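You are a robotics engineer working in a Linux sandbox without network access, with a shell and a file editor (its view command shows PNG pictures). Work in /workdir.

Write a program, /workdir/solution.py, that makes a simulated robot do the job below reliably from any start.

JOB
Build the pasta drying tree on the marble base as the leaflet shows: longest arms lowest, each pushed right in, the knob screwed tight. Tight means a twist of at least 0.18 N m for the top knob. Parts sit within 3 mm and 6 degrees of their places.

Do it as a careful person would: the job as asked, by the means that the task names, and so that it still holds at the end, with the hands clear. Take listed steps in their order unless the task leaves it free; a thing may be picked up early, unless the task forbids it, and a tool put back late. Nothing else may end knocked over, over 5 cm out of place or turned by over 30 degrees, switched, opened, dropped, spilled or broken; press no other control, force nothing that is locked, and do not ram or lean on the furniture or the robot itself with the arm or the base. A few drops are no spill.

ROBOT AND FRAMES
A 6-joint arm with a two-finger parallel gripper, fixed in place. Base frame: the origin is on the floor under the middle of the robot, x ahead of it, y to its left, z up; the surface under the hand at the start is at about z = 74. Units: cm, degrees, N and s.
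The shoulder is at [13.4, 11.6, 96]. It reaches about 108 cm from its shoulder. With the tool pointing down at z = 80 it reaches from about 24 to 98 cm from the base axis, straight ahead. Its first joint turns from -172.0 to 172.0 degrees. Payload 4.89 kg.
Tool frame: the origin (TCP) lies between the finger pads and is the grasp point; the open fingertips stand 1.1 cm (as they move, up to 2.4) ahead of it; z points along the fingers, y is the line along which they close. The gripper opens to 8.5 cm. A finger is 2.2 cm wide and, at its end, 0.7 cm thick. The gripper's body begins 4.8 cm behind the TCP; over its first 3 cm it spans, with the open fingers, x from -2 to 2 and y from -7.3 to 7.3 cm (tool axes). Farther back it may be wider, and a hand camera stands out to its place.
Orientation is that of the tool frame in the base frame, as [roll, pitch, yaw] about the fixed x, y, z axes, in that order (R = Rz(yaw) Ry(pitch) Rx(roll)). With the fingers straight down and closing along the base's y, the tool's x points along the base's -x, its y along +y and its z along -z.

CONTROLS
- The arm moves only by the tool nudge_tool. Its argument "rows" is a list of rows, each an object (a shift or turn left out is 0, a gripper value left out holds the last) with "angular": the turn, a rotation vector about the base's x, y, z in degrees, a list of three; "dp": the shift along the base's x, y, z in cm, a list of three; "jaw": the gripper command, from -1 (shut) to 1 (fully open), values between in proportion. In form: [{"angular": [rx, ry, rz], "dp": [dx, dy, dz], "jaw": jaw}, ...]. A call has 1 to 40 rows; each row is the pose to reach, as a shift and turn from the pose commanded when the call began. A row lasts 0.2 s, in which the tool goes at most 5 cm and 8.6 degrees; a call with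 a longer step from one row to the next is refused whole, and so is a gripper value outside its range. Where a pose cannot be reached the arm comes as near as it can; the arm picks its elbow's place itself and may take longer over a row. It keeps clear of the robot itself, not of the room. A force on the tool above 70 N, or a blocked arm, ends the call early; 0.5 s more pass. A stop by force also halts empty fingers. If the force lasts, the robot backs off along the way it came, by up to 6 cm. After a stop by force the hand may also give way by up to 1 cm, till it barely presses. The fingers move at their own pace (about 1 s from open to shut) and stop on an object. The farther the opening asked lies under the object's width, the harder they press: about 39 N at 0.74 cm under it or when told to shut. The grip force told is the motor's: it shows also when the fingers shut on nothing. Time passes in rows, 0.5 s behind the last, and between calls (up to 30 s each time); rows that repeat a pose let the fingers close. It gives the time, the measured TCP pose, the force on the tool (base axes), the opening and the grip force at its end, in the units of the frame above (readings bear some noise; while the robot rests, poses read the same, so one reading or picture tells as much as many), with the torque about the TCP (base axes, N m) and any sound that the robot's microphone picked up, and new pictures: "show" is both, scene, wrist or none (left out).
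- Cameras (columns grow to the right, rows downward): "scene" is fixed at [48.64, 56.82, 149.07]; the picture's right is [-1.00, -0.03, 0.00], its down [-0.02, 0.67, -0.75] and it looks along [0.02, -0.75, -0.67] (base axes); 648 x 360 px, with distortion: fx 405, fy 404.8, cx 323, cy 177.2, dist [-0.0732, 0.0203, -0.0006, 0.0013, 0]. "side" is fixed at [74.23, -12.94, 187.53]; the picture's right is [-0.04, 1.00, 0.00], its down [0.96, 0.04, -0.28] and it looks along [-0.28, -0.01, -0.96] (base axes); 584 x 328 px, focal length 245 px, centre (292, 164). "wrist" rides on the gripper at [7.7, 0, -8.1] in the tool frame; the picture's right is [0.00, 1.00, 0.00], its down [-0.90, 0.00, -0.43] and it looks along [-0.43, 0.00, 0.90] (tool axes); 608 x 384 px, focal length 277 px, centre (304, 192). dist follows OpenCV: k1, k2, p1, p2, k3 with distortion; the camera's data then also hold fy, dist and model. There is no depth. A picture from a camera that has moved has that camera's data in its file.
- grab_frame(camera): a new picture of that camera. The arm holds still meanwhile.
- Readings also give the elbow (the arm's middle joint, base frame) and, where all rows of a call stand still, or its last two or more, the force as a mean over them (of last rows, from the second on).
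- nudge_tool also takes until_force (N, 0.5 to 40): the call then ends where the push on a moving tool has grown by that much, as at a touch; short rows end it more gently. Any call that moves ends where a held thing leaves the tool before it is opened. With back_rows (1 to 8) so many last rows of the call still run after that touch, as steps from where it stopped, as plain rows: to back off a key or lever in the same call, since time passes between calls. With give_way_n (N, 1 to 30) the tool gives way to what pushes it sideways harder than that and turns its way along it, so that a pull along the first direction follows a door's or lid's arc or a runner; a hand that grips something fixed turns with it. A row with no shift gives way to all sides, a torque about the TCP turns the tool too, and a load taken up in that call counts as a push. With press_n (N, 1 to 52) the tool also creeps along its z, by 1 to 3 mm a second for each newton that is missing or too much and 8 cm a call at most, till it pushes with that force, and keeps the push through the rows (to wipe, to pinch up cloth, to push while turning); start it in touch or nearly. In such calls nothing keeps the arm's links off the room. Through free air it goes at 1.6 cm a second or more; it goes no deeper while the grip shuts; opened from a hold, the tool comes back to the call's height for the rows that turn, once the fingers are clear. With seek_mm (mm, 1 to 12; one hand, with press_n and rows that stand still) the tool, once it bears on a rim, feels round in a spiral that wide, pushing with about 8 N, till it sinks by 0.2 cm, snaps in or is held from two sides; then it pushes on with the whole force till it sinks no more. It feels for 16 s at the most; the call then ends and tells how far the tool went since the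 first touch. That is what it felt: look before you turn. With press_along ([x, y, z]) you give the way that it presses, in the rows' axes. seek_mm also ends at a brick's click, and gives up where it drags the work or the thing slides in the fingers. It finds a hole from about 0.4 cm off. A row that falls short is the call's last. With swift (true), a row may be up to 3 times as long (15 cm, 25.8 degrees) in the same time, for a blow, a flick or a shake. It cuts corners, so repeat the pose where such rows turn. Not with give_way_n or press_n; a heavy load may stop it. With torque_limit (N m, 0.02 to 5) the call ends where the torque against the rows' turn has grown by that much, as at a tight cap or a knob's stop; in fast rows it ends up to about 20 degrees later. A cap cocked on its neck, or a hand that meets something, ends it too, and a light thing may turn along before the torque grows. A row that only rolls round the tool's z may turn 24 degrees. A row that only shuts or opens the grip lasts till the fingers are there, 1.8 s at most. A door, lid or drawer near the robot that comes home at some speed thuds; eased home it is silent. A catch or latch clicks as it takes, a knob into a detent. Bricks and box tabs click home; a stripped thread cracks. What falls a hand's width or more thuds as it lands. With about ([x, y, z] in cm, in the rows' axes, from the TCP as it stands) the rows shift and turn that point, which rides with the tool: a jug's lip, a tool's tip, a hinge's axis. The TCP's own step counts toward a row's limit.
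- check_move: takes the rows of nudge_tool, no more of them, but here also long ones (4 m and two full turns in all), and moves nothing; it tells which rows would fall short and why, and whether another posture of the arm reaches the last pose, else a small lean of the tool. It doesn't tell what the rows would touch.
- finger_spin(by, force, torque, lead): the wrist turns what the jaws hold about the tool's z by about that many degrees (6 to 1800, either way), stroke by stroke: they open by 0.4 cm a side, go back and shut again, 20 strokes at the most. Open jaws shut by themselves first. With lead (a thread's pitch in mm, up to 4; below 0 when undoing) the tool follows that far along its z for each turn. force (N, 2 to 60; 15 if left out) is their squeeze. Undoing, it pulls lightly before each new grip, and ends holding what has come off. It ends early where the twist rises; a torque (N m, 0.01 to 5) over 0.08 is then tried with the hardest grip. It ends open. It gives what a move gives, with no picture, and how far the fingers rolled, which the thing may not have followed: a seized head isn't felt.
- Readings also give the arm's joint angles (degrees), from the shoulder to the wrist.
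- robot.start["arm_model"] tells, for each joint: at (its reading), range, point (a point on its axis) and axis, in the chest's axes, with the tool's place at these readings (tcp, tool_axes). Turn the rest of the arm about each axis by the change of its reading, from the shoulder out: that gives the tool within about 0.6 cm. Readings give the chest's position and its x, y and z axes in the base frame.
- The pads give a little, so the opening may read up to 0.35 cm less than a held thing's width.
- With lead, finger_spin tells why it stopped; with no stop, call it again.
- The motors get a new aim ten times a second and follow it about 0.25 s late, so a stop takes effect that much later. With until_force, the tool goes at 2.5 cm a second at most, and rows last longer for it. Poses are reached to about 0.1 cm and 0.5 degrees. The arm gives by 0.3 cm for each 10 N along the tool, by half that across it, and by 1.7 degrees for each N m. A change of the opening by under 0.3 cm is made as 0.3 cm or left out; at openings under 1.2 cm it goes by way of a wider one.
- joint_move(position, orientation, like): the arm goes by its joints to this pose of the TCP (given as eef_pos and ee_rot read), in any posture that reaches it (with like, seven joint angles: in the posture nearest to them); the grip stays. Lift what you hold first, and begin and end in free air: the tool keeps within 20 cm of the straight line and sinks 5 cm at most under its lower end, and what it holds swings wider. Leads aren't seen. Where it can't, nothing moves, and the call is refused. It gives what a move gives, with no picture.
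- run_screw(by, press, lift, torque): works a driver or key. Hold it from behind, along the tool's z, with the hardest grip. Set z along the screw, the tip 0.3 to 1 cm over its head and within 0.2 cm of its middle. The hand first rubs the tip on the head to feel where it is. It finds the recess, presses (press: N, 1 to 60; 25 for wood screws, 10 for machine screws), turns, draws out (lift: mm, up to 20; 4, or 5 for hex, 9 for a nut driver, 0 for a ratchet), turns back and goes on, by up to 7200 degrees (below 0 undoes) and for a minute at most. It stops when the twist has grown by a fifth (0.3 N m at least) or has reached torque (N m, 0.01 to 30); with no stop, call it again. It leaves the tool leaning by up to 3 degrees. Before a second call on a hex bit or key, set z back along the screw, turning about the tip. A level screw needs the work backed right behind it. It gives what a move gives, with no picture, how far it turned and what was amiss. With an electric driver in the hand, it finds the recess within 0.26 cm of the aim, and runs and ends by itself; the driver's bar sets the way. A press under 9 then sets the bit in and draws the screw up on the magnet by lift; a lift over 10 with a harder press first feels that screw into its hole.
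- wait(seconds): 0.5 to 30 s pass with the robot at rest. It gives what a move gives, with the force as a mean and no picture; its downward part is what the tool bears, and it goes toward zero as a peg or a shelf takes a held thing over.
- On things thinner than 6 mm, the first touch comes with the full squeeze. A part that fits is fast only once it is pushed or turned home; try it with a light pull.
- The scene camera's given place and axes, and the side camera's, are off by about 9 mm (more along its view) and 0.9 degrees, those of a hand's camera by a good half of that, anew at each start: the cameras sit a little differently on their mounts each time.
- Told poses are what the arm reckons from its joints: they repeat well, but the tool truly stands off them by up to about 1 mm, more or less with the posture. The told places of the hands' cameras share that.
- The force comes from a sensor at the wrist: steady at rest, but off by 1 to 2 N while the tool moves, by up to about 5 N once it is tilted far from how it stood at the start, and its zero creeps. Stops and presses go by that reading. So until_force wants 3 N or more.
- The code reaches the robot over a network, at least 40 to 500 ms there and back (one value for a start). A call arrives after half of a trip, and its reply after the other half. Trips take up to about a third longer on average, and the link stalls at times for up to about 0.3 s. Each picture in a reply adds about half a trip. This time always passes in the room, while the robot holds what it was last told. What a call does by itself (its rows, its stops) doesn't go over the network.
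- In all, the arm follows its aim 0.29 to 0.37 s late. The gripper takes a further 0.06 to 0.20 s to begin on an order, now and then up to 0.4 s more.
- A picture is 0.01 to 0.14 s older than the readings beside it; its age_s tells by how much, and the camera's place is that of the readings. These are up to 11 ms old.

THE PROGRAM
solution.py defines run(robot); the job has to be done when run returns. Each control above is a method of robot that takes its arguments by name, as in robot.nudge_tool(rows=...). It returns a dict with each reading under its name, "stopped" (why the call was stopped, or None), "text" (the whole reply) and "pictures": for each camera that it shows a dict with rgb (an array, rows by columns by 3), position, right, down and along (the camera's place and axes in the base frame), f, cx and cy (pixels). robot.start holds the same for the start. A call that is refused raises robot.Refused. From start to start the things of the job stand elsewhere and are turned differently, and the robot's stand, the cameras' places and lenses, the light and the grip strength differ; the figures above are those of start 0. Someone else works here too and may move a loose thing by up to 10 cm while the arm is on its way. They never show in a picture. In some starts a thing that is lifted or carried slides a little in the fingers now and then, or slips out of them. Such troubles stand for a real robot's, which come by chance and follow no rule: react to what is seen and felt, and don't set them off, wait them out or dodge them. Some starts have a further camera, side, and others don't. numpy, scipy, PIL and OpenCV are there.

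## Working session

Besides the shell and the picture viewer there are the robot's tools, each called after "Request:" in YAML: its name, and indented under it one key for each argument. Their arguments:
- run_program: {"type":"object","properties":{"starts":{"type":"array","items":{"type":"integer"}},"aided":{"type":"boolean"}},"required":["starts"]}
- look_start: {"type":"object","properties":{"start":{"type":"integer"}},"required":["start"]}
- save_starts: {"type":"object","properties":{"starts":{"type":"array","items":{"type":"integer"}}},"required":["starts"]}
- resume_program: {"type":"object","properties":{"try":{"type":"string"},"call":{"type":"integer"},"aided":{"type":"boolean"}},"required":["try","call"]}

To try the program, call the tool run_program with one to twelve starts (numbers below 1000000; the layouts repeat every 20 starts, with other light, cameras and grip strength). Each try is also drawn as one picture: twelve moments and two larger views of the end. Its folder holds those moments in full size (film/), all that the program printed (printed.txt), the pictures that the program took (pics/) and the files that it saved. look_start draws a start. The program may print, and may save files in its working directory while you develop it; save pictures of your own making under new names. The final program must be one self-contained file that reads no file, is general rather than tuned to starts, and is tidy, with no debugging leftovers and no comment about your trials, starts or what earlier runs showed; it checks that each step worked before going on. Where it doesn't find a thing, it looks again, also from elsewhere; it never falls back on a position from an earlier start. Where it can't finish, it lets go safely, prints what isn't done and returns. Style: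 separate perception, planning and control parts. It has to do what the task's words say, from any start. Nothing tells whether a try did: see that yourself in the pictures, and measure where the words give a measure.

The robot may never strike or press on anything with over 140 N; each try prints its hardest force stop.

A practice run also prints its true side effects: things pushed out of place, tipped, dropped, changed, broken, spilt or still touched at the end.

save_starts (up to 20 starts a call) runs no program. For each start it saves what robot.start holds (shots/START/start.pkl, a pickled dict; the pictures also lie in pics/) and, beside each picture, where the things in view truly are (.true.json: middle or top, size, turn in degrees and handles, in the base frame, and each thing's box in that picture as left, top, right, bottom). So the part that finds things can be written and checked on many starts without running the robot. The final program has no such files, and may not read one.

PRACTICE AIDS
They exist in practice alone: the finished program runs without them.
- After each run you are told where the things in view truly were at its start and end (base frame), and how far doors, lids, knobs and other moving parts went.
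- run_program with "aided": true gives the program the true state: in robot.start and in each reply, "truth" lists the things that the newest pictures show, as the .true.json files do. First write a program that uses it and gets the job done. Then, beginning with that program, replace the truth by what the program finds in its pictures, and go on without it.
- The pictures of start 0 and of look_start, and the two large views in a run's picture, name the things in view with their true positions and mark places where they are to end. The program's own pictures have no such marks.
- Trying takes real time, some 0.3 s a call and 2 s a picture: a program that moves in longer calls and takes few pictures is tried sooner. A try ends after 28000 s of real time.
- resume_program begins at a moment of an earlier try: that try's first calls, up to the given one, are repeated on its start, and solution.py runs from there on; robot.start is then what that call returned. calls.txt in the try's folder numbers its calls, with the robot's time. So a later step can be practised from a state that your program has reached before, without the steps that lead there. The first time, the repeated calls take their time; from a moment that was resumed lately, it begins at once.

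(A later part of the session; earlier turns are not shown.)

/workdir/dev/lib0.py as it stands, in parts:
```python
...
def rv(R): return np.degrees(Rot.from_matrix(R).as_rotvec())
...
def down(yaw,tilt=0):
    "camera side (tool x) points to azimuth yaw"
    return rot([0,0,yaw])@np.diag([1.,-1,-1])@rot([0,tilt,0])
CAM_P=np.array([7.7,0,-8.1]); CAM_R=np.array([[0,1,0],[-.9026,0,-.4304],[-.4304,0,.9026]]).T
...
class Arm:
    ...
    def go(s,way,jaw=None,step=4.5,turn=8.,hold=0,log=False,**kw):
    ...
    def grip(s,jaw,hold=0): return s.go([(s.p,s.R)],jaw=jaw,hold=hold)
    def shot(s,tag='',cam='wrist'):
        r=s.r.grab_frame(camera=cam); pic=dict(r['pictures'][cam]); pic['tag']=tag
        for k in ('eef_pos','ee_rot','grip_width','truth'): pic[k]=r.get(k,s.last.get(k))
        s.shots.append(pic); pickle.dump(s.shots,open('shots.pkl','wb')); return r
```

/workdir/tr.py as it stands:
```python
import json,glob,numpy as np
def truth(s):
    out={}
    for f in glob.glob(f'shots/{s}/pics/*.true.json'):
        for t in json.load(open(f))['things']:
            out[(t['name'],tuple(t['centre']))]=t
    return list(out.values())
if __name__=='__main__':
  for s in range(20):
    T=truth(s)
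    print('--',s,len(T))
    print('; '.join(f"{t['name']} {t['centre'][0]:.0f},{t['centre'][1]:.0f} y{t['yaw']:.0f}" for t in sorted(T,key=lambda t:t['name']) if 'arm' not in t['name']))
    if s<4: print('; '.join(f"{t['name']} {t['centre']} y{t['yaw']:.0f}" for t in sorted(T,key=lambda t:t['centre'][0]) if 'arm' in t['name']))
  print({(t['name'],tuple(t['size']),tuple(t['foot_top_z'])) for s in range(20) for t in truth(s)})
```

View /workdir/v/a.png

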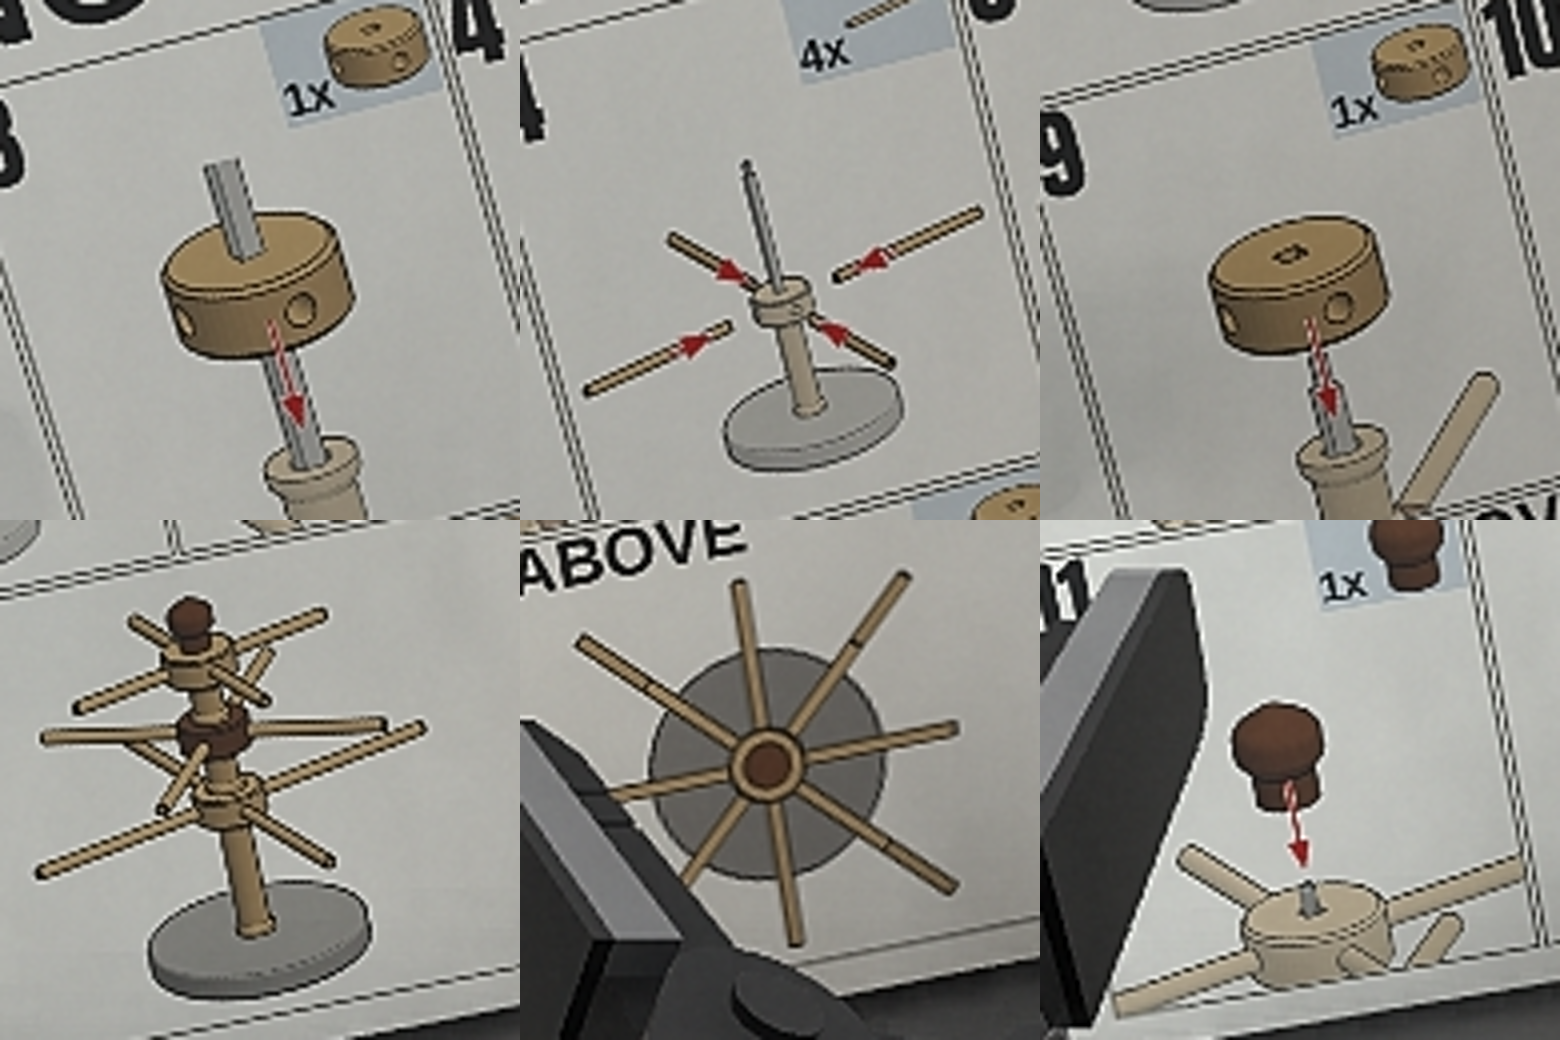

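```bash
cd /workdir; cat >> dev/lib0.py <<'E'
EZ=np.array([0,0,1.]); S0=np.array([6,0,96.])
L1,L2,D4,D5,D6=42.5,39.2,13.4,10.,24.21
LO=np.array([-170,-95,2,-66,-170,-175.]);HI=np.array([170,112,164,273,170,175.])
def fk(q):
    q1,q2,q3,q4,q5,q6=np.radians(q)
    ex=np.array([np.cos(q1),np.sin(q1),0]);ey=np.cross(EZ,ex)
    E=S0+L1*(np.sin(q2)*ex+np.cos(q2)*EZ)+.7*ey
    W1=E+L2*(np.sin(q2+q3)*ex+np.cos(q2+q3)*EZ)
    ph=q2+q3-q4;a=np.cos(ph)*ex-np.sin(ph)*EZ;d=-np.sin(ph)*ex-np.cos(ph)*EZ
    W2=W1+12.7*ey;W=W2+D5*a
    z=d*np.sin(q5)+ey*np.cos(q5);x=-a*np.cos(q6)+np.cross(z,-a)*np.sin(q6)
    return W+D6*z,np.c_[x,np.cross(z,x),z],(E,W1,W2,W)
def ik(p,R):
    z=R[:,2];W=np.array(p)-D6*z-S0;r=np.hypot(W[0],W[1])
    q1=np.arctan2(W[1],W[0])-np.arcsin(D4/r)
    ex=np.array([np.cos(q1),np.sin(q1),0]);ey=np.cross(EZ,ex)
    q5=np.arccos(z@ey);ph=np.arctan2(-z@ex,-z[2]);a=np.cos(ph)*ex-np.sin(ph)*EZ
    V=W-D5*a;u,v=V@ex,V[2];c=(u*u+v*v-L1*L1-L2*L2)/(2*L1*L2)
    if abs(c)>1: return None
    q3=np.arccos(c);q2=np.arctan2(u,v)-np.arctan2(L2*np.sin(q3),L1+L2*c)
    q6=np.arctan2(R[:,0]@np.cross(z,-a),R[:,0]@-a)
    q=np.degrees([q1,q2,q3,q2+q3-ph,q5,q6])
    return q if np.all(q>LO+1) and np.all(q<HI-1) else None
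def jgo(s,p,R,**kw):
    q0,q1=ik(s.p,s.R),ik(p,R)
    if q1 is None: print('NO IK',p);return False
    n=int(np.abs(q1-q0).max()/1.)+2
    P=[fk(q0+(q1-q0)*t)[:2] for t in np.linspace(0,1,n)]
    way=[];lp,lR=s.p,s.R
    for i in range(1,n):
        if i==n-1 or np.linalg.norm(P[i+1][0]-lp)>4.4 or np.linalg.norm(rv(P[i+1][1]@lR.T))>7.9:
            way.append(P[i]);lp,lR=P[i]
    s.go(way,**kw);return True
Arm.jgo=jgo
def look(target,yaw,lean,dist):
    "camera looks at target, along azimuth yaw leaning lean deg from straight down (lean<0: looks back towards fingers)"
    R=down(yaw,25.5+lean);a=R@CAM_R[:,2]
    return np.array(target)-a*dist-R@CAM_P,R
def visit(s,p,R,zsafe=110,**kw):
    if ik(p,R) is None: print('NO IK',p);return False
    if s.p[2]<zsafe: s.go([(np.r_[s.p[:2],zsafe],s.R)])
    s.jgo(np.r_[p[:2],max(zsafe,p[2])],R)
    s.go([(p,R)],hold=1,**kw);return True
Arm.visit=visit
E
python3 - <<'E'
exec(open('dev/lib0.py').read())
print(ik([51.32,-13.09,107.43],down(180)), fk([-71.8,3.5,85.5,89.1,89.9,-26.8])[0], fk([-66.1,36.5,125.3,239.2,77.4,-175.1])[0])
E
cat > dev/e2.py <<'E'
def run(robot):
    a=Arm(robot)
    for yaw,jaw in ((180,1),(180,-1),(90,1),(90,-1)):
        a.jaw=jaw
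        a.visit([50,22,112],down(yaw,0),log=True); a.grip(jaw,5); a.shot('hand','scene')
        if yaw==180: a.shot('jaw')
    a.jaw=1
    hub=[75.7,-11.9,75.2];dk=[51,-9.3,75.2];rod=[57.3,-23.8,101];knob=[46.3,-39.9,76];sl=[62,-40.6,76];rack=[70.2,5.7,76]
    for tag,t,yaw,lean,d in (('hub',hub,90,0,14),('hub',hub,90,-55,13),('dk',dk,130,0,14),('dk',dk,130,-55,13),
        ('rack',rack,120,0,20),('rack',rack,120,-50,20),('rack',rack,210,-45,22),
        ('rod',rod,134,0,14),('rod',rod,134,-55,14),('rod',np.array(rod)+[0,0,-1],180,-65,13),('knob',knob,135,-50,15),('knob',knob,135,-25,15),('sl',sl,100,-45,15)):
        p,R=look(t,yaw,lean,d)
        if tag=='rod' and lean<0: p=p+[0,0,1]+R[:,1]*2
        if a.visit(p,R,log=True): a.shot(tag)
    a.go([(np.r_[a.p[:2],115],a.R)])
E
cat dev/lib0.py dev/e2.py > solution.py
python3 - <<'E'
exec(open('dev/lib0.py').read())
hub=[75.7,-11.9,75.2];dk=[51,-9.3,75.2];rod=[57.3,-23.8,101];knob=[46.3,-39.9,76];sl=[62,-40.6,76];rack=[70.2,5.7,76]
for tag,t,yaw,lean,d in (('hub',hub,90,0,14),('hub',hub,90,-55,13),('dk',dk,130,0,14),('dk',dk,130,-55,13),
        ('rack',rack,120,0,20),('rack',rack,120,-50,20),('rack',rack,210,-45,22),
        ('rod',rod,134,0,14),('rod',rod,134,-55,14),('rod',np.array(rod)+[0,0,-1],180,-65,13),('knob',knob,135,-50,15),('knob',knob,135,-25,15),('sl',sl,100,-45,15)):
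    p,R=look(t,yaw,lean,d);print(tag,p,ik(p,R),p+R@CAM_P)
E
```

```text
[-32.613  -4.574 104.452  99.878  90.    -32.613] [ 34.958 -45.039 114.912] [ 48.507 -49.813  97.53 ]
hub [ 75.7   -15.364  78.574] [-30.691  46.987  77.51  110.814  68.271  56.671] [ 75.7   -11.901  89.2  ]
hub [ 75.7   -11.943  79.399] [-11.102  44.677  88.521 139.415 118.895  77.295] [75.7   -1.252 82.657]
dk [ 53.227 -11.954  78.574] [-33.768  28.407 108.86  112.661  83.088  14.722] [51.001 -9.301 89.2  ]
dk [51.027 -9.333 79.399] [-21.323  25.244 143.283 194.926 103.668  25.457] [44.156 -1.143 82.657]
rack [71.932  2.699 85.373] [-15.895  38.307  80.493  99.893  72.565  41.18 ] [70.201  5.698 95.999]
rack [67.723  9.99  84.679] [  5.267  29.648 106.144 146.587 112.127  63.15 ] [62.541 18.967 88.857]
rack [65.357  2.904 86.492] [-16.069  20.016 117.709 151.528  76.09  -44.377] [56.73  -2.077 91.557]
rod [ 59.706 -26.292 104.374] [-40.091  28.463  65.708  68.789  87.46    5.337] [ 57.301 -23.801 115.   ]
rod [ 56.761 -23.241 105.773] [-36.395  -1.879 116.78  144.055  94.713   8.379] [ 49.334 -15.551 109.031]
rod [ 56.613 -23.8   104.143] [-52.432  -3.036 123.896 147.544  59.724 -45.089] [ 45.519 -23.8   105.495]
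knob [ 45.506 -39.106  81.465] [-61.754  24.074 130.176 177.826  83.135 -15.319] [ 38.176 -31.776  85.643]
knob [ 47.213 -40.813  81.428] [-58.03   27.071 108.769 135.353  90.113 -13.029] [ 41.819 -35.419  89.595]
sl [ 61.888 -39.967  81.542] [-42.676  36.449 100.261 152.437 101.677  35.706] [ 60.158 -30.156  86.607]
```

```bash
cd /workdir; cat >> dev/lib0.py <<'E'
def spheres(q):
    p,R,(E,W1,W2,W)=fk(q)
    T=np.array([[0,4.6,0,1.5],[0,-4.6,0,1.5],[0,5.5,-4,2.5],[0,-5.5,-4,2.5],[0,0,-8,4],[0,0,-12,4.5],[0,0,-18,4.5],[7.7,0,-9,3.2]])
    C=[np.r_[p+R@t[:3],t[3]] for t in T]+[np.r_[W,6],np.r_[W2,6],np.r_[W1,6],np.r_[(W1+W2)/2,6]]+[np.r_[W1+(E-W1)*t,5] for t in (.2,.4,.6)]
    return np.array(C)
def obst0():
    P=[[57.3,-23.8,z] for z in np.arange(76,102.2,1)]+[[15.4,-61.5,84]]
    for u in np.linspace(0,1,15):
        for v in np.linspace(0,1,12):
            P.append(np.array([53.3,-42.7,74])+u*np.array([-29.1,-28.3,0])+v*np.array([9.3,-9.1,26.5]))
    return np.array(P)
def clear(p,R,P=None):
    q=ik(p,R)
    if q is None: return -99
    C=spheres(q);P=obst0() if P is None else P
    return min((np.linalg.norm(C[:,None,:3]-P,axis=2)-C[:,3:]).min(),(C[2:,2]-C[2:,3]-77).min())
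def colclear(p,R): return min(clear(p+[0,0,h],R) for h in np.arange(0,max(1,112-p[2]),2))
E
python3 - <<'E'
exec(open('dev/lib0.py').read())
hub=[75.7,-11.9,75.2];dk=[51,-9.3,75.2];rod=[57.3,-23.8,101];knob=[46.3,-39.9,76];sl=[62,-40.6,76];rack=[70.2,5.7,76]
for tag,t,lean,d in (('hub',hub,0,14),('hub',hub,-55,13),('dk',dk,0,14),('dk',dk,-55,13),
        ('rack',rack,0,20),('rack',rack,-50,20),('rod',rod,0,14),('knob',knob,-50,15),('knob',knob,-25,15),('sl',sl,-45,15)):
    print(tag,lean,[(y,round(float(colclear(*look(t,y,lean,d))),1)) for y in range(0,360,30)])
E
```

```text
hub 0 [(0, 2.7), (30, 0.9), (60, -5.4), (90, 1.3), (120, 2.7), (150, -99.0), (180, -99.0), (210, 2.7), (240, 2.7), (270, 2.7), (300, 2.7), (330, 2.7)]
hub -55 [(0, -99.0), (30, 3.2), (60, 3.2), (90, 3.2), (120, 3.2), (150, 3.2), (180, 2.0), (210, 0.1), (240, -4.5), (270, 1.0), (300, 3.0), (330, -99.0)]
dk 0 [(0, 2.7), (30, 2.7), (60, 2.7), (90, 0.3), (120, -3.4), (150, 2.7), (180, 2.7), (210, 2.7), (240, 2.7), (270, 2.7), (300, 2.7), (330, -99.0)]
dk -55 [(0, 3.2), (30, 3.2), (60, 3.2), (90, 3.2), (120, 3.2), (150, 3.2), (180, 3.2), (210, 3.2), (240, 3.2), (270, 0.8), (300, -1.7), (330, -99.0)]
rack 0 [(0, 9.5), (30, 9.5), (60, 6.6), (90, 3.7), (120, 7.6), (150, 9.5), (180, 9.5), (210, 9.5), (240, 9.5), (270, 9.5), (300, 9.5), (330, 9.5)]
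rack -50 [(0, -99.0), (30, 8.8), (60, 8.8), (90, 8.8), (120, 8.8), (150, 8.8), (180, 8.8), (210, 8.8), (240, 6.4), (270, 2.7), (300, 7.0), (330, 8.8)]
rod 0 [(0, 4.7), (30, 4.7), (60, 4.7), (90, 4.7), (120, 4.7), (150, 4.7), (180, 4.7), (210, 4.7), (240, 4.7), (270, 4.7), (300, 4.7), (330, 4.7)]
knob -50 [(0, 3.5), (30, 3.1), (60, 2.5), (90, 5.6), (120, 5.6), (150, 5.6), (180, 5.6), (210, 4.2), (240, 3.4), (270, 1.0), (300, -99.0), (330, -1.8)]
knob -25 [(0, 5.9), (30, 4.2), (60, 3.7), (90, 4.3), (120, 5.9), (150, 5.9), (180, 4.2), (210, 3.7), (240, 4.3), (270, 5.9), (300, -99.0), (330, 5.0)]
sl -45 [(0, 2.6), (30, 2.4), (60, -2.4), (90, -3.0), (120, 0.8), (150, -0.0), (180, -0.1), (210, 1.1), (240, -2.2), (270, -2.3), (300, -0.5), (330, 0.3)]
```

```bash
cd /workdir; cat > dev/e2.py <<'E'
def run(robot):
    a=Arm(robot)
    for yaw,jaw in ((180,1),(90,-1)):
        a.jaw=jaw
        a.visit([50,22,112],down(yaw,0),log=True); a.grip(jaw,5); a.shot('hand','scene')
        a.shot('jaw')
    a.jaw=1
    hub=[75.7,-11.9,75.2];dk=[51,-9.3,75.2];rod=[57.3,-23.8,101];knob=[46.3,-39.9,76];sl=[62,-40.6,76];rack=[70.2,5.7,76]
    for tag,t,yaw,lean,d in (('hub',hub,240,0,14),('hub',hub,151,-60,13),('dk',dk,180,0,14),('dk',dk,147,-60,13),
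        ('rack',rack,120,0,20),('rack',rack,120,-50,20),('rack',rack,210,-45,22),
        ('rod',rod,134,0,14),('rod',rod,134,-55,13),('rod',np.array(rod)+[0,0,-.5],180,-70,13),('knob',knob,135,-62,14),('knob',knob,135,-25,15),('sl',sl,0,-45,15)):
        p,R=look(t,yaw,lean,d)
        print(tag,colclear(p,R))
        if a.visit(p,R,log=True): a.shot(tag)
    a.go([(np.r_[a.p[:2],115],a.R)])
E
cat dev/lib0.py dev/e2.py > solution.py
```

```text
(no output)
```

Request:
run_program:
  starts: [0]
  aided: true

```text
start 0: the program ran to its end; ended at 116 s after 63 calls; force stops 0; side effects: none; picture: runs/004_start0/film.png
truly, at the start (base frame, cm): marble base middle [57.3, -23.8, 88.0], turned -136.0 degrees; long sleeve middle [15.4, -61.5, 79.0], turned -179.0 degrees; pale hub middle [75.7, -11.9, 75.2], turned 151.0 degrees; long arm middle [77.2, 9.7, 76.1], turned -60.0 degrees; long arm middle [28.3, -35.0, 76.1], turned -18.0 degrees; long arm middle [66.1, 3.3, 76.1], turned -60.0 degrees; long arm middle [26.3, -41.1, 76.1], turned -18.0 degrees; short sleeve middle [23.6, -58.0, 75.8], turned 81.0 degrees; dark hub middle [51.0, -9.3, 75.2], turned -33.0 degrees; medium arm middle [71.6, 6.5, 76.1], turned -60.0 degrees; medium arm middle [24.3, -47.1, 76.1], turned -18.0 degrees; medium arm middle [29.4, -32.0, 76.1], turned -18.0 degrees; medium arm middle [68.9, 4.9, 76.1], turned -60.0 degrees; short sleeve middle [62.0, -40.6, 75.8], turned 151.0 degrees; pale hub middle [94.3, -18.7, 75.2], turned -37.0 degrees; short arm middle [63.3, 1.7, 76.1], turned -60.0 degrees
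truly, at the end (base frame, cm): marble base middle [57.3, -23.8, 88.0], turned -136.0 degrees; long sleeve middle [15.4, -61.5, 79.0], turned -179.0 degrees; pale hub middle [75.7, -11.9, 75.2], turned 151.0 degrees; long arm middle [77.2, 9.7, 76.1], turned -60.0 degrees; long arm middle [28.3, -35.0, 76.1], turned -18.0 degrees; long arm middle [66.1, 3.3, 76.1], turned -60.0 degrees; long arm middle [26.3, -41.1, 76.1], turned -18.0 degrees; short sleeve middle [23.6, -58.0, 75.8], turned 81.0 degrees; dark hub middle [51.0, -9.3, 75.2], turned -33.0 degrees; medium arm middle [71.6, 6.5, 76.1], turned -60.0 degrees; medium arm middle [24.3, -47.1, 76.1], turned -18.0 degrees; medium arm middle [29.4, -32.0, 76.1], turned -18.0 degrees; medium arm middle [68.9, 4.9, 76.1], turned -60.0 degrees; short sleeve middle [62.0, -40.6, 75.8], turned 151.0 degrees; pale hub middle [94.3, -18.7, 75.2], turned -37.0 degrees; short arm middle [63.3, 1.7, 76.1], turned -60.0 degrees
] T [-0.2, -0.15, 0.02] w 8.53 0.0 q [-9.9, 50.1, 0.0, 72.7, 113.6, 114.1, -68.0]
hub 2.2426892649710197
 t 32.5 p [75.48, -11.78, 79.41] err [ 0.063 -0.037  0.023] [-0.216  0.12  -0.17 ] F [-1.9, 1.7, -0.1] T [-0.26, -0.18, -0.07] w 8.53 0.1 q [-18.4, 41.7, 0.0, 108.3, 184.0, 96.2, 8.7]
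dk 2.683981240828345
 t 40.6 p [54.48, -9.34, 78.55] err [ 0.016 -0.04  -0.024] [ 0.09  -0.    -0.143] F [1.0, -0.5, 1.0] T [0.07, 0.0, -0.04] w 8.53 0.1 q [-22.1, 30.6, 0.0, 105.2, 111.9, 99.2, -20.0]
dk 2.2426892649709913
 t 48.6 p [50.69, -9.15, 79.39] err [-0.039 -0.026  0.003] [ 0.084 -0.174  0.013] F [-1.9, 1.8, 0.2] T [-0.27, -0.14, -0.07] w 8.53 0.0 q [-26.8, 29.9, 0.0, 148.8, 213.1, 93.4, 5.2]
rack 7.641242689531309
 t 56.3 p [71.93, 2.68, 85.32] err [-0.002 -0.019 -0.053] [0.173 0.1   0.   ] F [1.8, -1.5, 1.0] T [0.2, 0.16, 0.08] w 8.53 0.1 q [-15.9, 38.4, 0.0, 80.4, 99.8, 72.5, 41.1]
rack 8.819238186937667
 t 63.6 p [67.74, 9.93, 84.64] err [ 0.017 -0.06  -0.039] [0.087 0.05  0.1  ] F [-1.5, 1.2, 0.8] T [-0.18, -0.15, 0.0] w 8.53 0.1 q [5.2, 29.7, 0.0, 106.1, 146.6, 112.0, 63.0]
rack 10.762952930824994
 t 71.7 p [65.36, 2.9, 86.49] err [ 0.003 -0.004 -0.002] [-0.263  0.079 -0.066] F [0.2, -0.3, 0.7] T [0.05, 0.1, 0.05] w 8.53 0.0 q [-16.0, 20.1, 0.0, 117.7, 151.6, 76.4, -44.2]
rod 4.728584117850714
 t 79.1 p [59.71, -26.31, 104.33] err [ 0.004 -0.018 -0.044] [0.081 0.204 0.043] F [1.7, -1.0, 0.4] T [0.15, 0.14, 0.06] w 8.53 0.0 q [-40.1, 28.6, 0.0, 65.5, 68.6, 87.5, 5.4]
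rod 4.103247469599702
 t 84.6 p [57.33, -23.87, 105.19] err [ 0.    -0.039 -0.009] [0.072 0.07  0.2  ] F [-1.6, 1.9, 0.5] T [-0.28, -0.12, -0.04] w 8.53 0.1 q [-36.7, -0.4, 0.0, 116.3, 144.9, 94.4, 7.9]
rod 3.870608492070125
 t 90.0 p [56.25, -23.8, 104.55] err [-0.004  0.    -0.017] [-0.  -0.2 -0.1] F [-1.2, 0.5, -0.5] T [-0.08, -0.11, -0.04] w 8.53 0.1 q [-54.7, -3.8, 0.0, 127.2, 153.3, 55.0, -45.0]
knob 3.09716382421
 t 96.3 p [45.33, -38.99, 80.63] err [-0.014 -0.046 -0.013] [-0.071 -0.071 -0.   ] F [-2.2, 1.8, 0.2] T [-0.29, -0.19, -0.03] w 8.53 0.1 q [-63.8, 30.8, 0.0, 136.3, 202.2, 79.0, -15.2]
knob 5.927784781642728
 t 103.5 p [47.22, -40.84, 81.34] err [ 0.007 -0.027 -0.088] [0.141 0.    0.099] F [0.3, 0.0, 0.5] T [0.0, 0.05, 0.0] w 8.53 0.2 q [-58.1, 27.2, 0.0, 108.7, 135.3, 90.0, -13.1]
sl 2.5677189354681946
 t 113.5 p [62.67, -40.64, 81.52] err [ 0.027 -0.04  -0.022] [ 0.   0.1 -0.1] F [0.1, -0.1, 0.9] T [0.03, -0.07, -0.02] w 8.53 0.0 q [-42.2, 46.7, 0.0, 71.1, 103.0, 103.0, 139.6]
```

```bash
cd /workdir; cat > vw.py <<'E'
import pickle,cv2,numpy as np,sys
def grid(ims,n,out='v/a.png'):
    h=max(i.shape[0] for i in ims);w=max(i.shape[1] for i in ims)
    ims=[np.pad(i,((0,h-i.shape[0]),(0,w-i.shape[1]),(0,0))) for i in ims]
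    ims+=[ims[0]*0]*(-len(ims)%n)
    cv2.imwrite(out,np.vstack([np.hstack(ims[i:i+n]) for i in range(0,len(ims),n)])[...,::-1])
def crop(im,x,y,w,h,k): return cv2.resize(im[max(0,y):y+h,max(0,x):x+w],None,fx=k,fy=k,interpolation=cv2.INTER_CUBIC)
def load(r): return pickle.load(open(f'runs/{r}/shots.pkl','rb'))
E
python3 -c "
from vw import *
S=load('004_start0');grid([s['rgb'] for s in S[:9]],3);grid([s['rgb'] for s in S[9:]],3,'v/b.png')"
```

```text
(no output)
```

View /workdir/v/a.png

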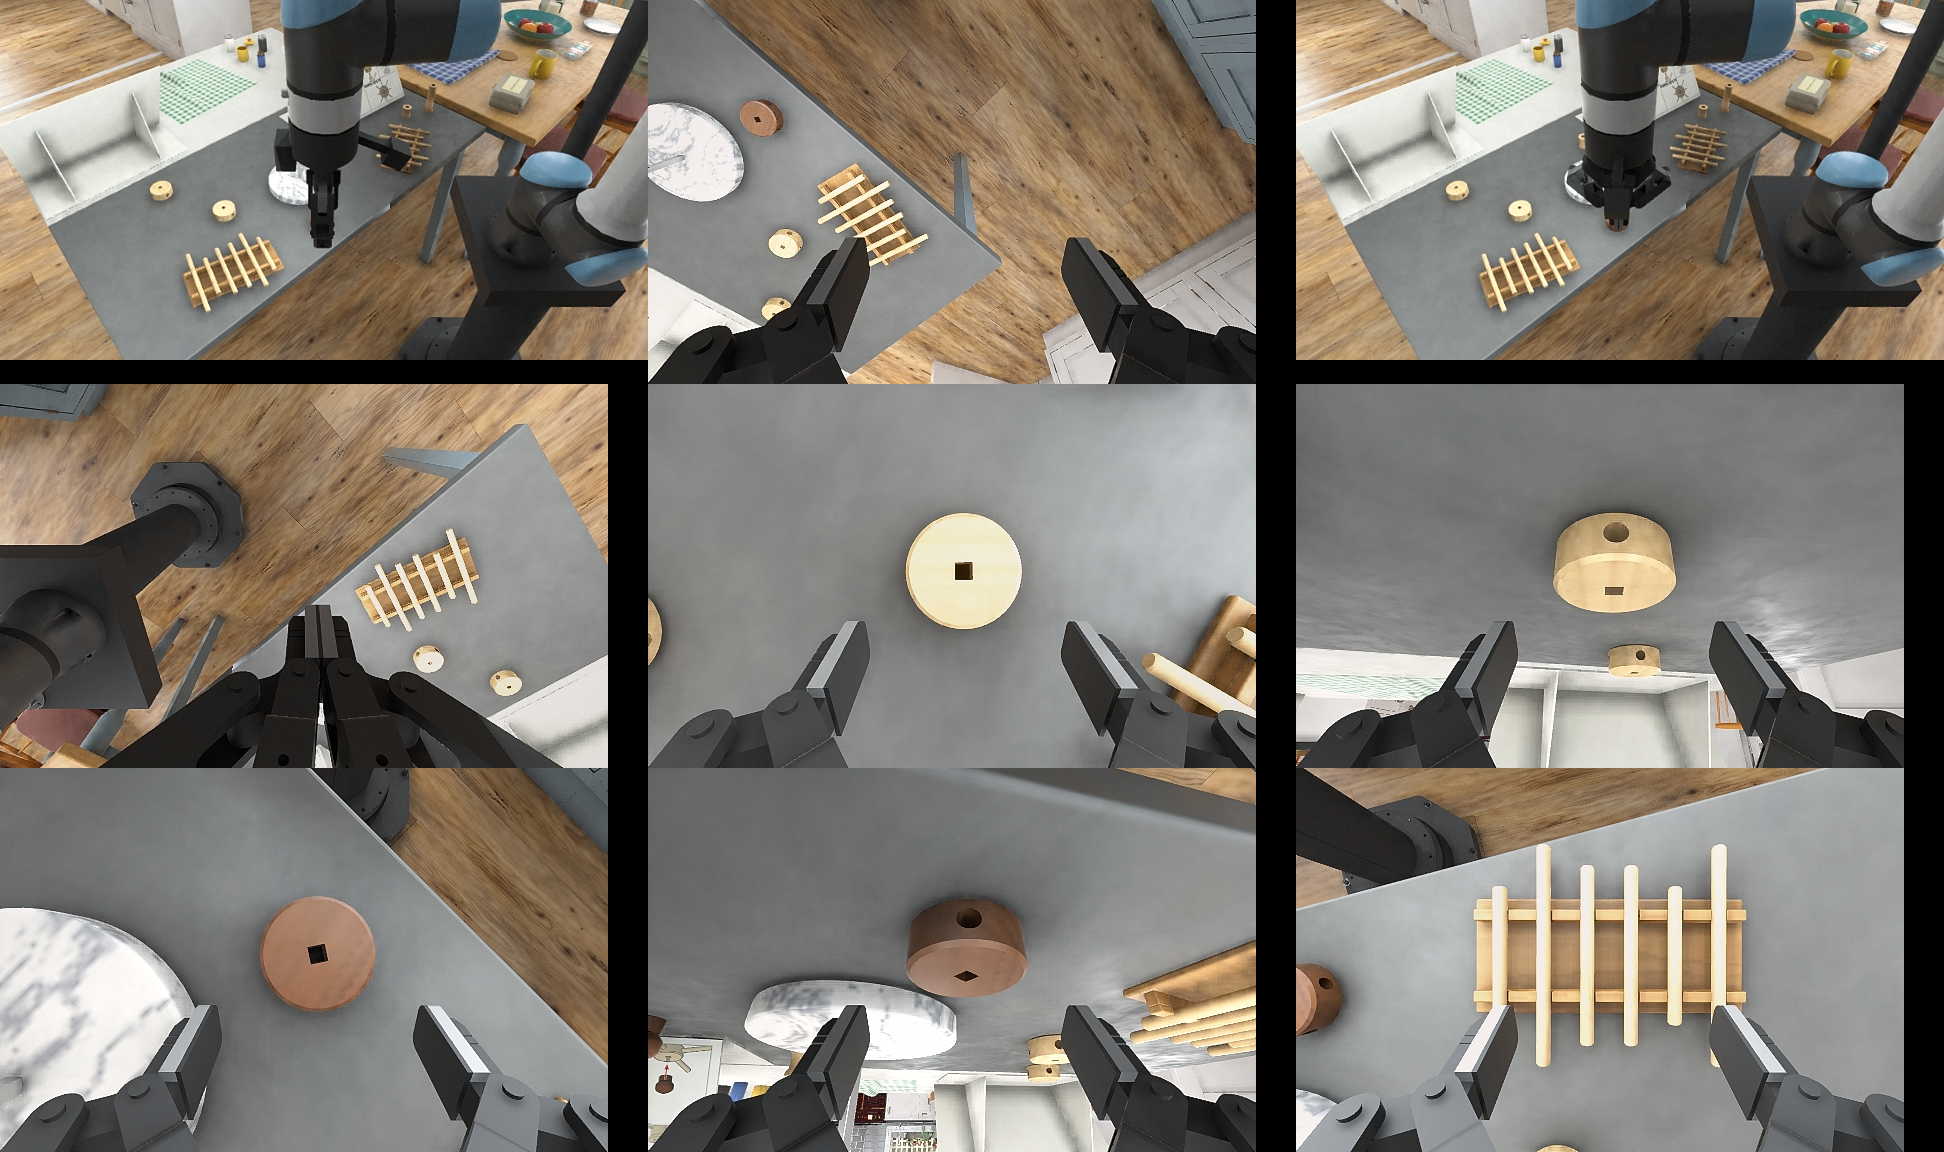

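View /workdir/v/b.png

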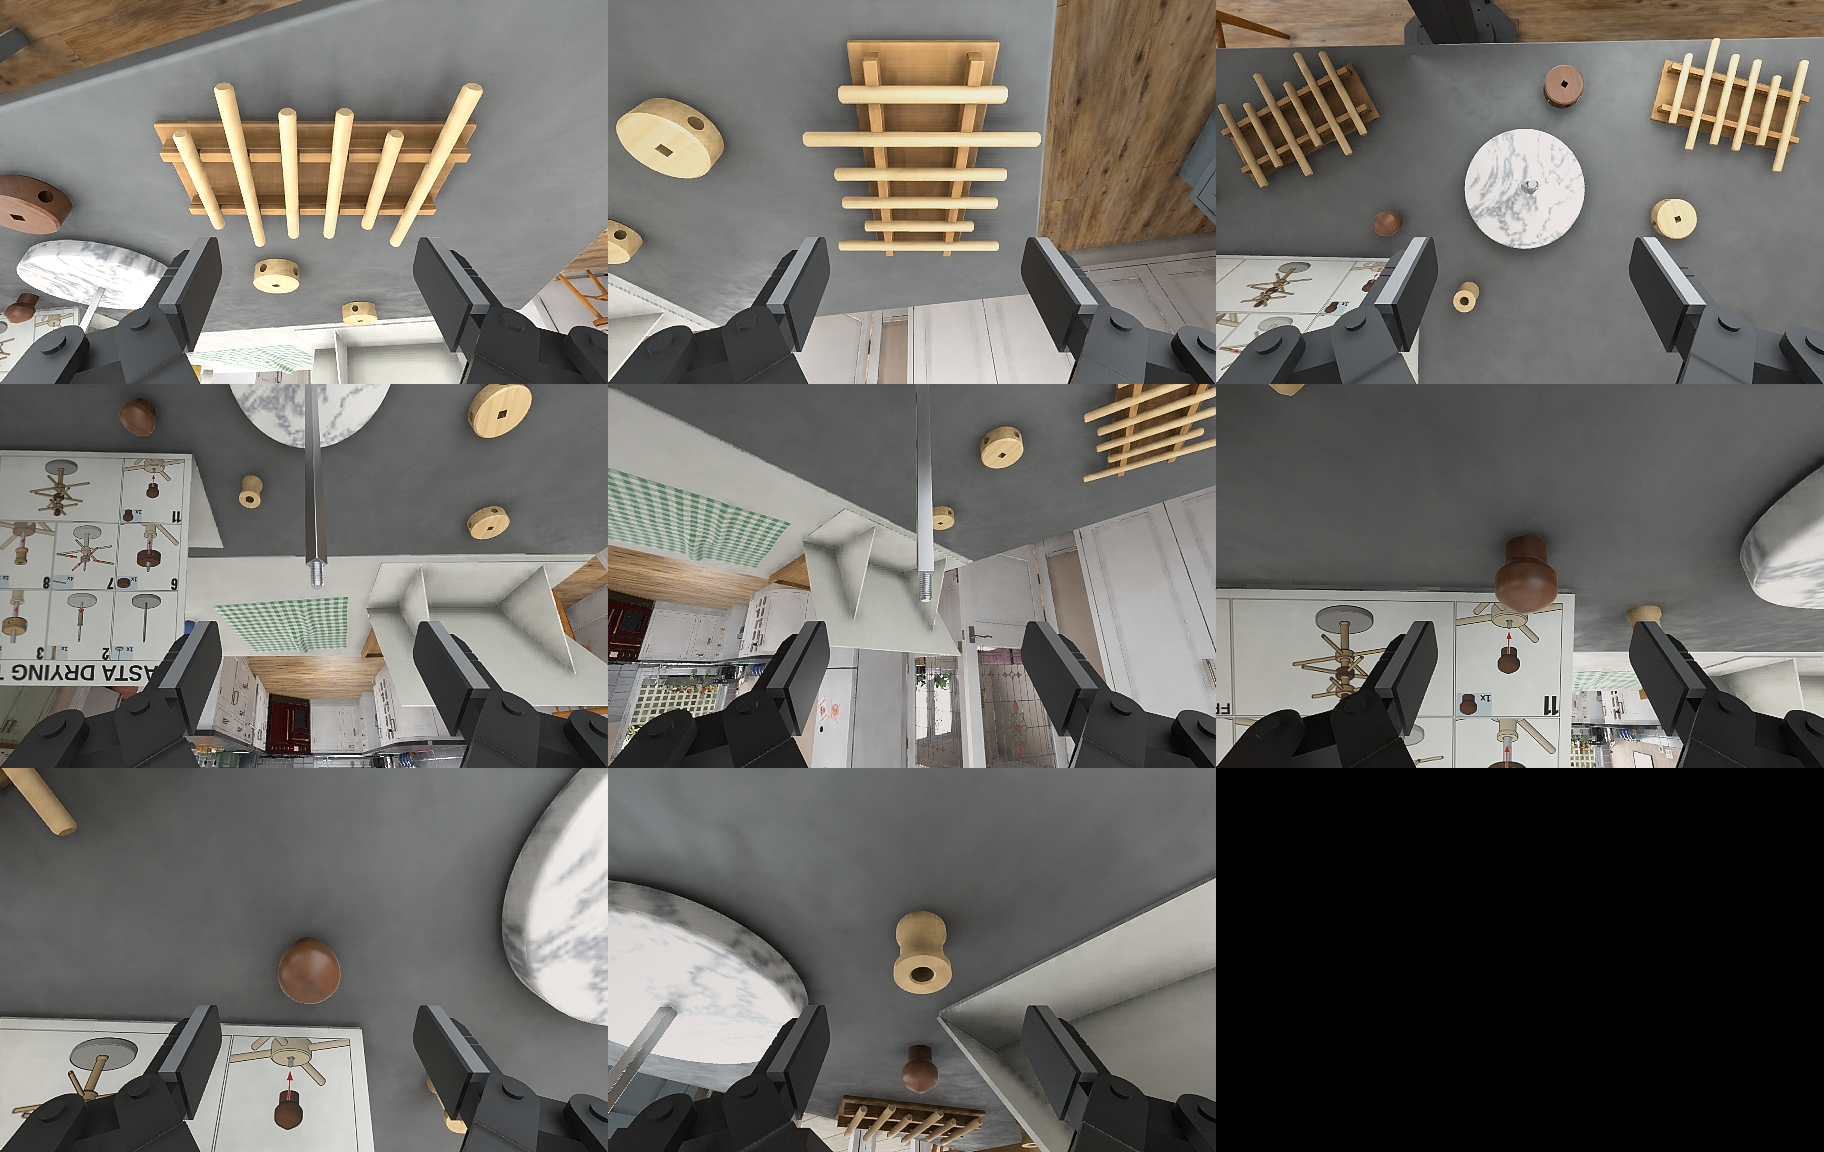

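```bash
cd /workdir; python3 -c "
from vw import *
S=load('004_start0');R=[s['rgb'] for s in S]
g=lambda im:(255*(im/255.)**.55).astype(np.uint8)
grid([g(crop(R[0],255,90,170,170,3)),g(crop(R[2],235,90,170,170,3)),crop(R[5],230,100,170,170,3),crop(R[13],270,140,102,102,5),crop(R[12],270,140,102,102,5),g(crop(R[14],260,140,102,102,5)),crop(R[16],265,135,102,102,5),crop(R[11],280,155,64,64,8),crop(R[10],195,30,102,102,5)],3)"
```

```text
(no output)
```

View /workdir/v/a.png

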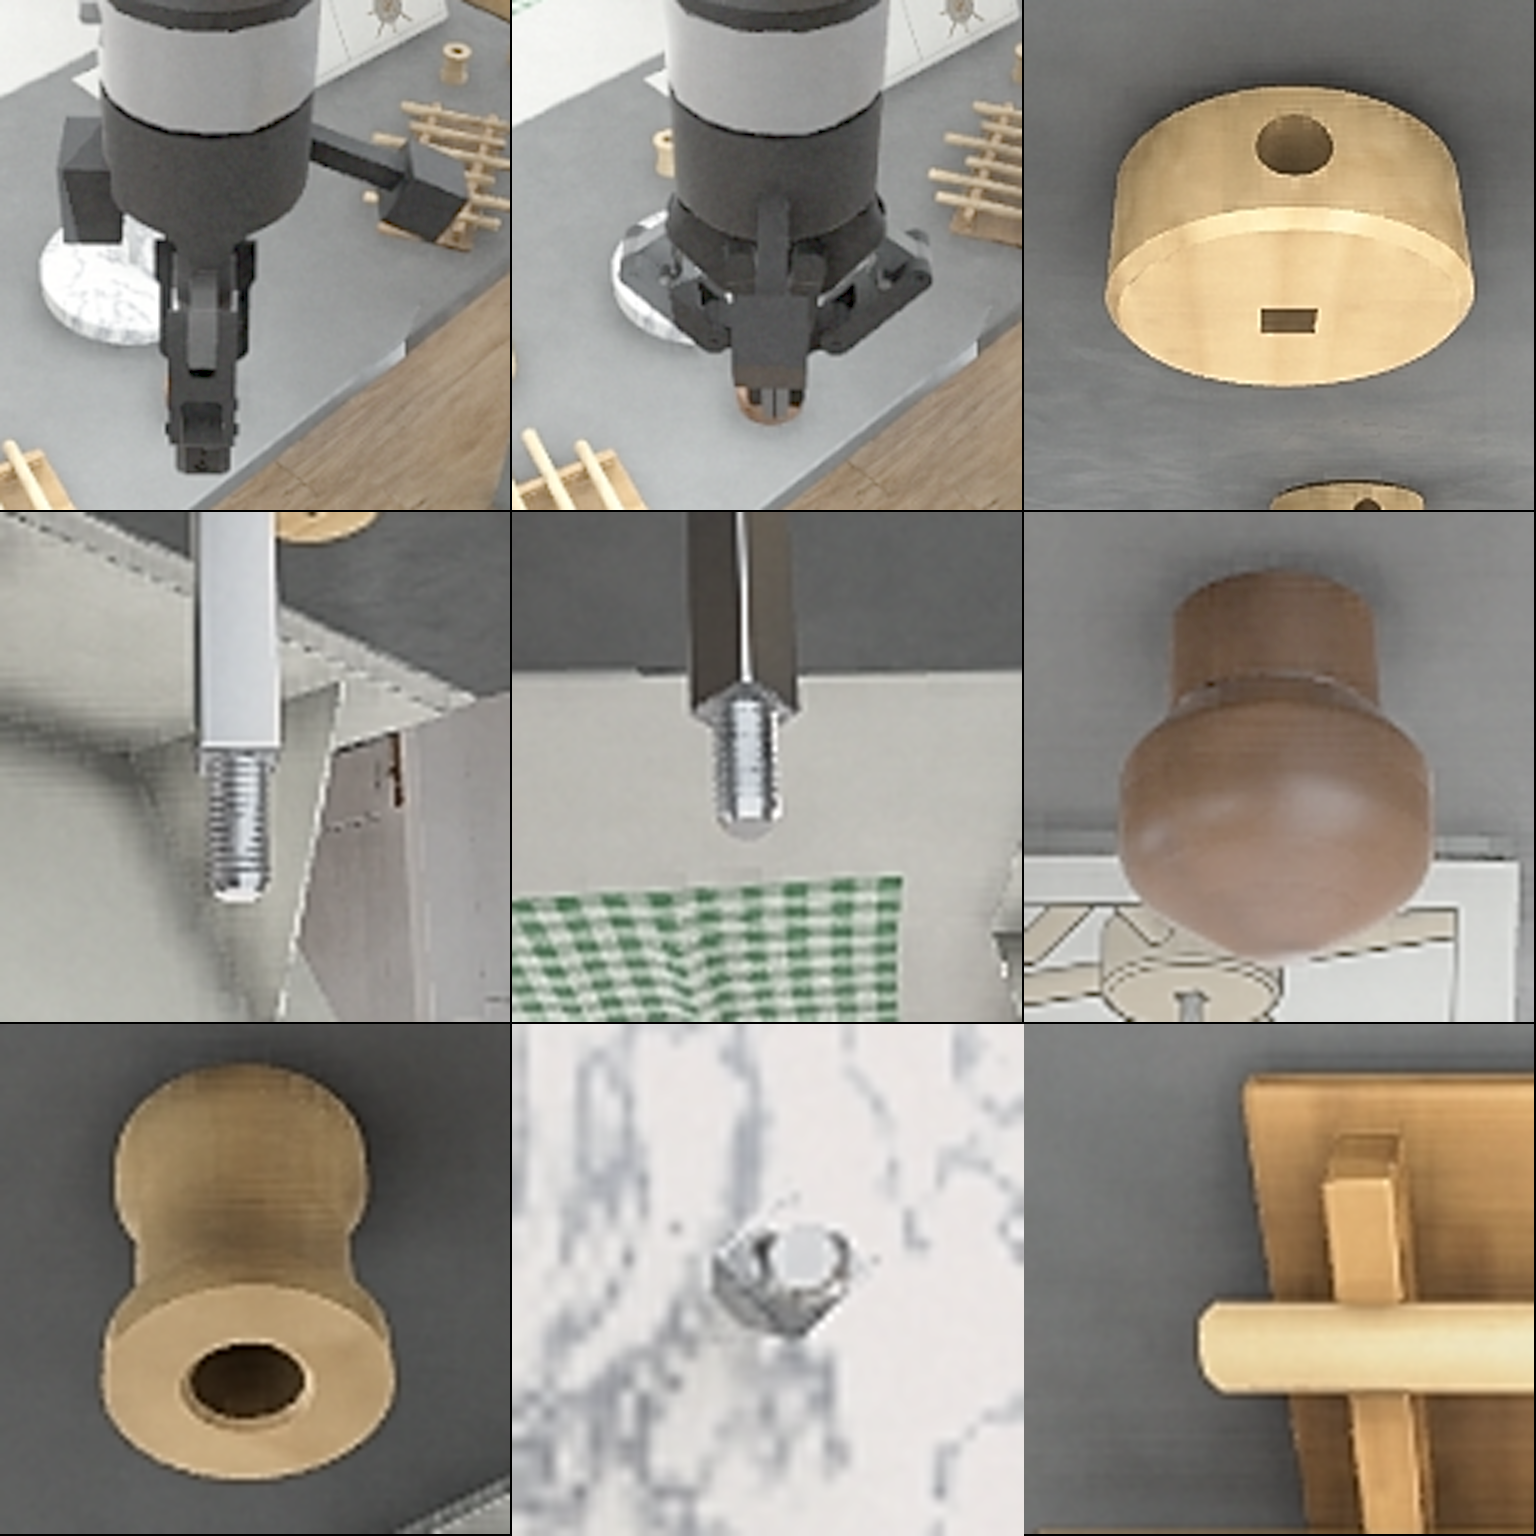

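```bash
cd /workdir; cat > ortho.py <<'E'
from vw import *
from tr import truth
def proj(p,X):
    d=X-p['position'];z=d@p['along'];x=d@p['right']/z;y=d@p['down']/z
    if p.get('dist') is not None:
        k1,k2,p1,p2,k3=p['dist'];r=x*x+y*y;s=1+k1*r+k2*r*r
        x,y=x*s+2*p1*x*y+p2*(r+2*x*x),y*s+p1*(r+2*y*y)+2*p2*x*y
    return p['cx']+p['f']*x,p['cy']+p.get('fy',p['f'])*y
ims=[]
for s in range(20):
    d=pickle.load(open(f'shots/{s}/start.pkl','rb'));p=d['pictures']['side']
    u,v=np.meshgrid(np.arange(-75,75,.39),np.arange(115,15,-.39))
    e1=np.array([-.707,-.707,0]);e2=np.array([.707,-.707,0])
    X=u[...,None]*e1+v[...,None]*e2+[0,0,74]
    a,b=proj(p,X);im=cv2.remap(p['rgb'],a.astype('f4'),b.astype('f4'),cv2.INTER_LINEAR)
    cv2.putText(im,str(s),(5,20),0,.7,(255,0,0),2);ims.append(im)
    print(s,sorted([round(float(np.hypot(t['centre'][0]-6,t['centre'][1])),1) for t in truth(s)])[-2:],end='; ')
grid(ims,5)
E
python3 ortho.py
```

```text
0 [71.9, 90.3]; 1 [86.8, 90.3]; 2 [95.9, 106.1]; 3 [91.8, 94.0]; 4 [71.9, 77.1]; 5 [96.9, 103.5]; 6 [91.8, 98.2]; 7 [79.9, 87.5]; 8 [80.6, 84.6]; 9 [74.7, 77.3]; 10 [88.3, 94.3]; 11 [88.0, 99.5]; 12 [99.8, 105.9]; 13 [90.5, 93.5]; 14 [87.0, 101.6]; 15 [87.1, 95.3]; 16 [88.6, 90.9]; 17 [85.6, 103.7]; 18 [80.2, 83.3]; 19 [86.3, 89.1]; 
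```

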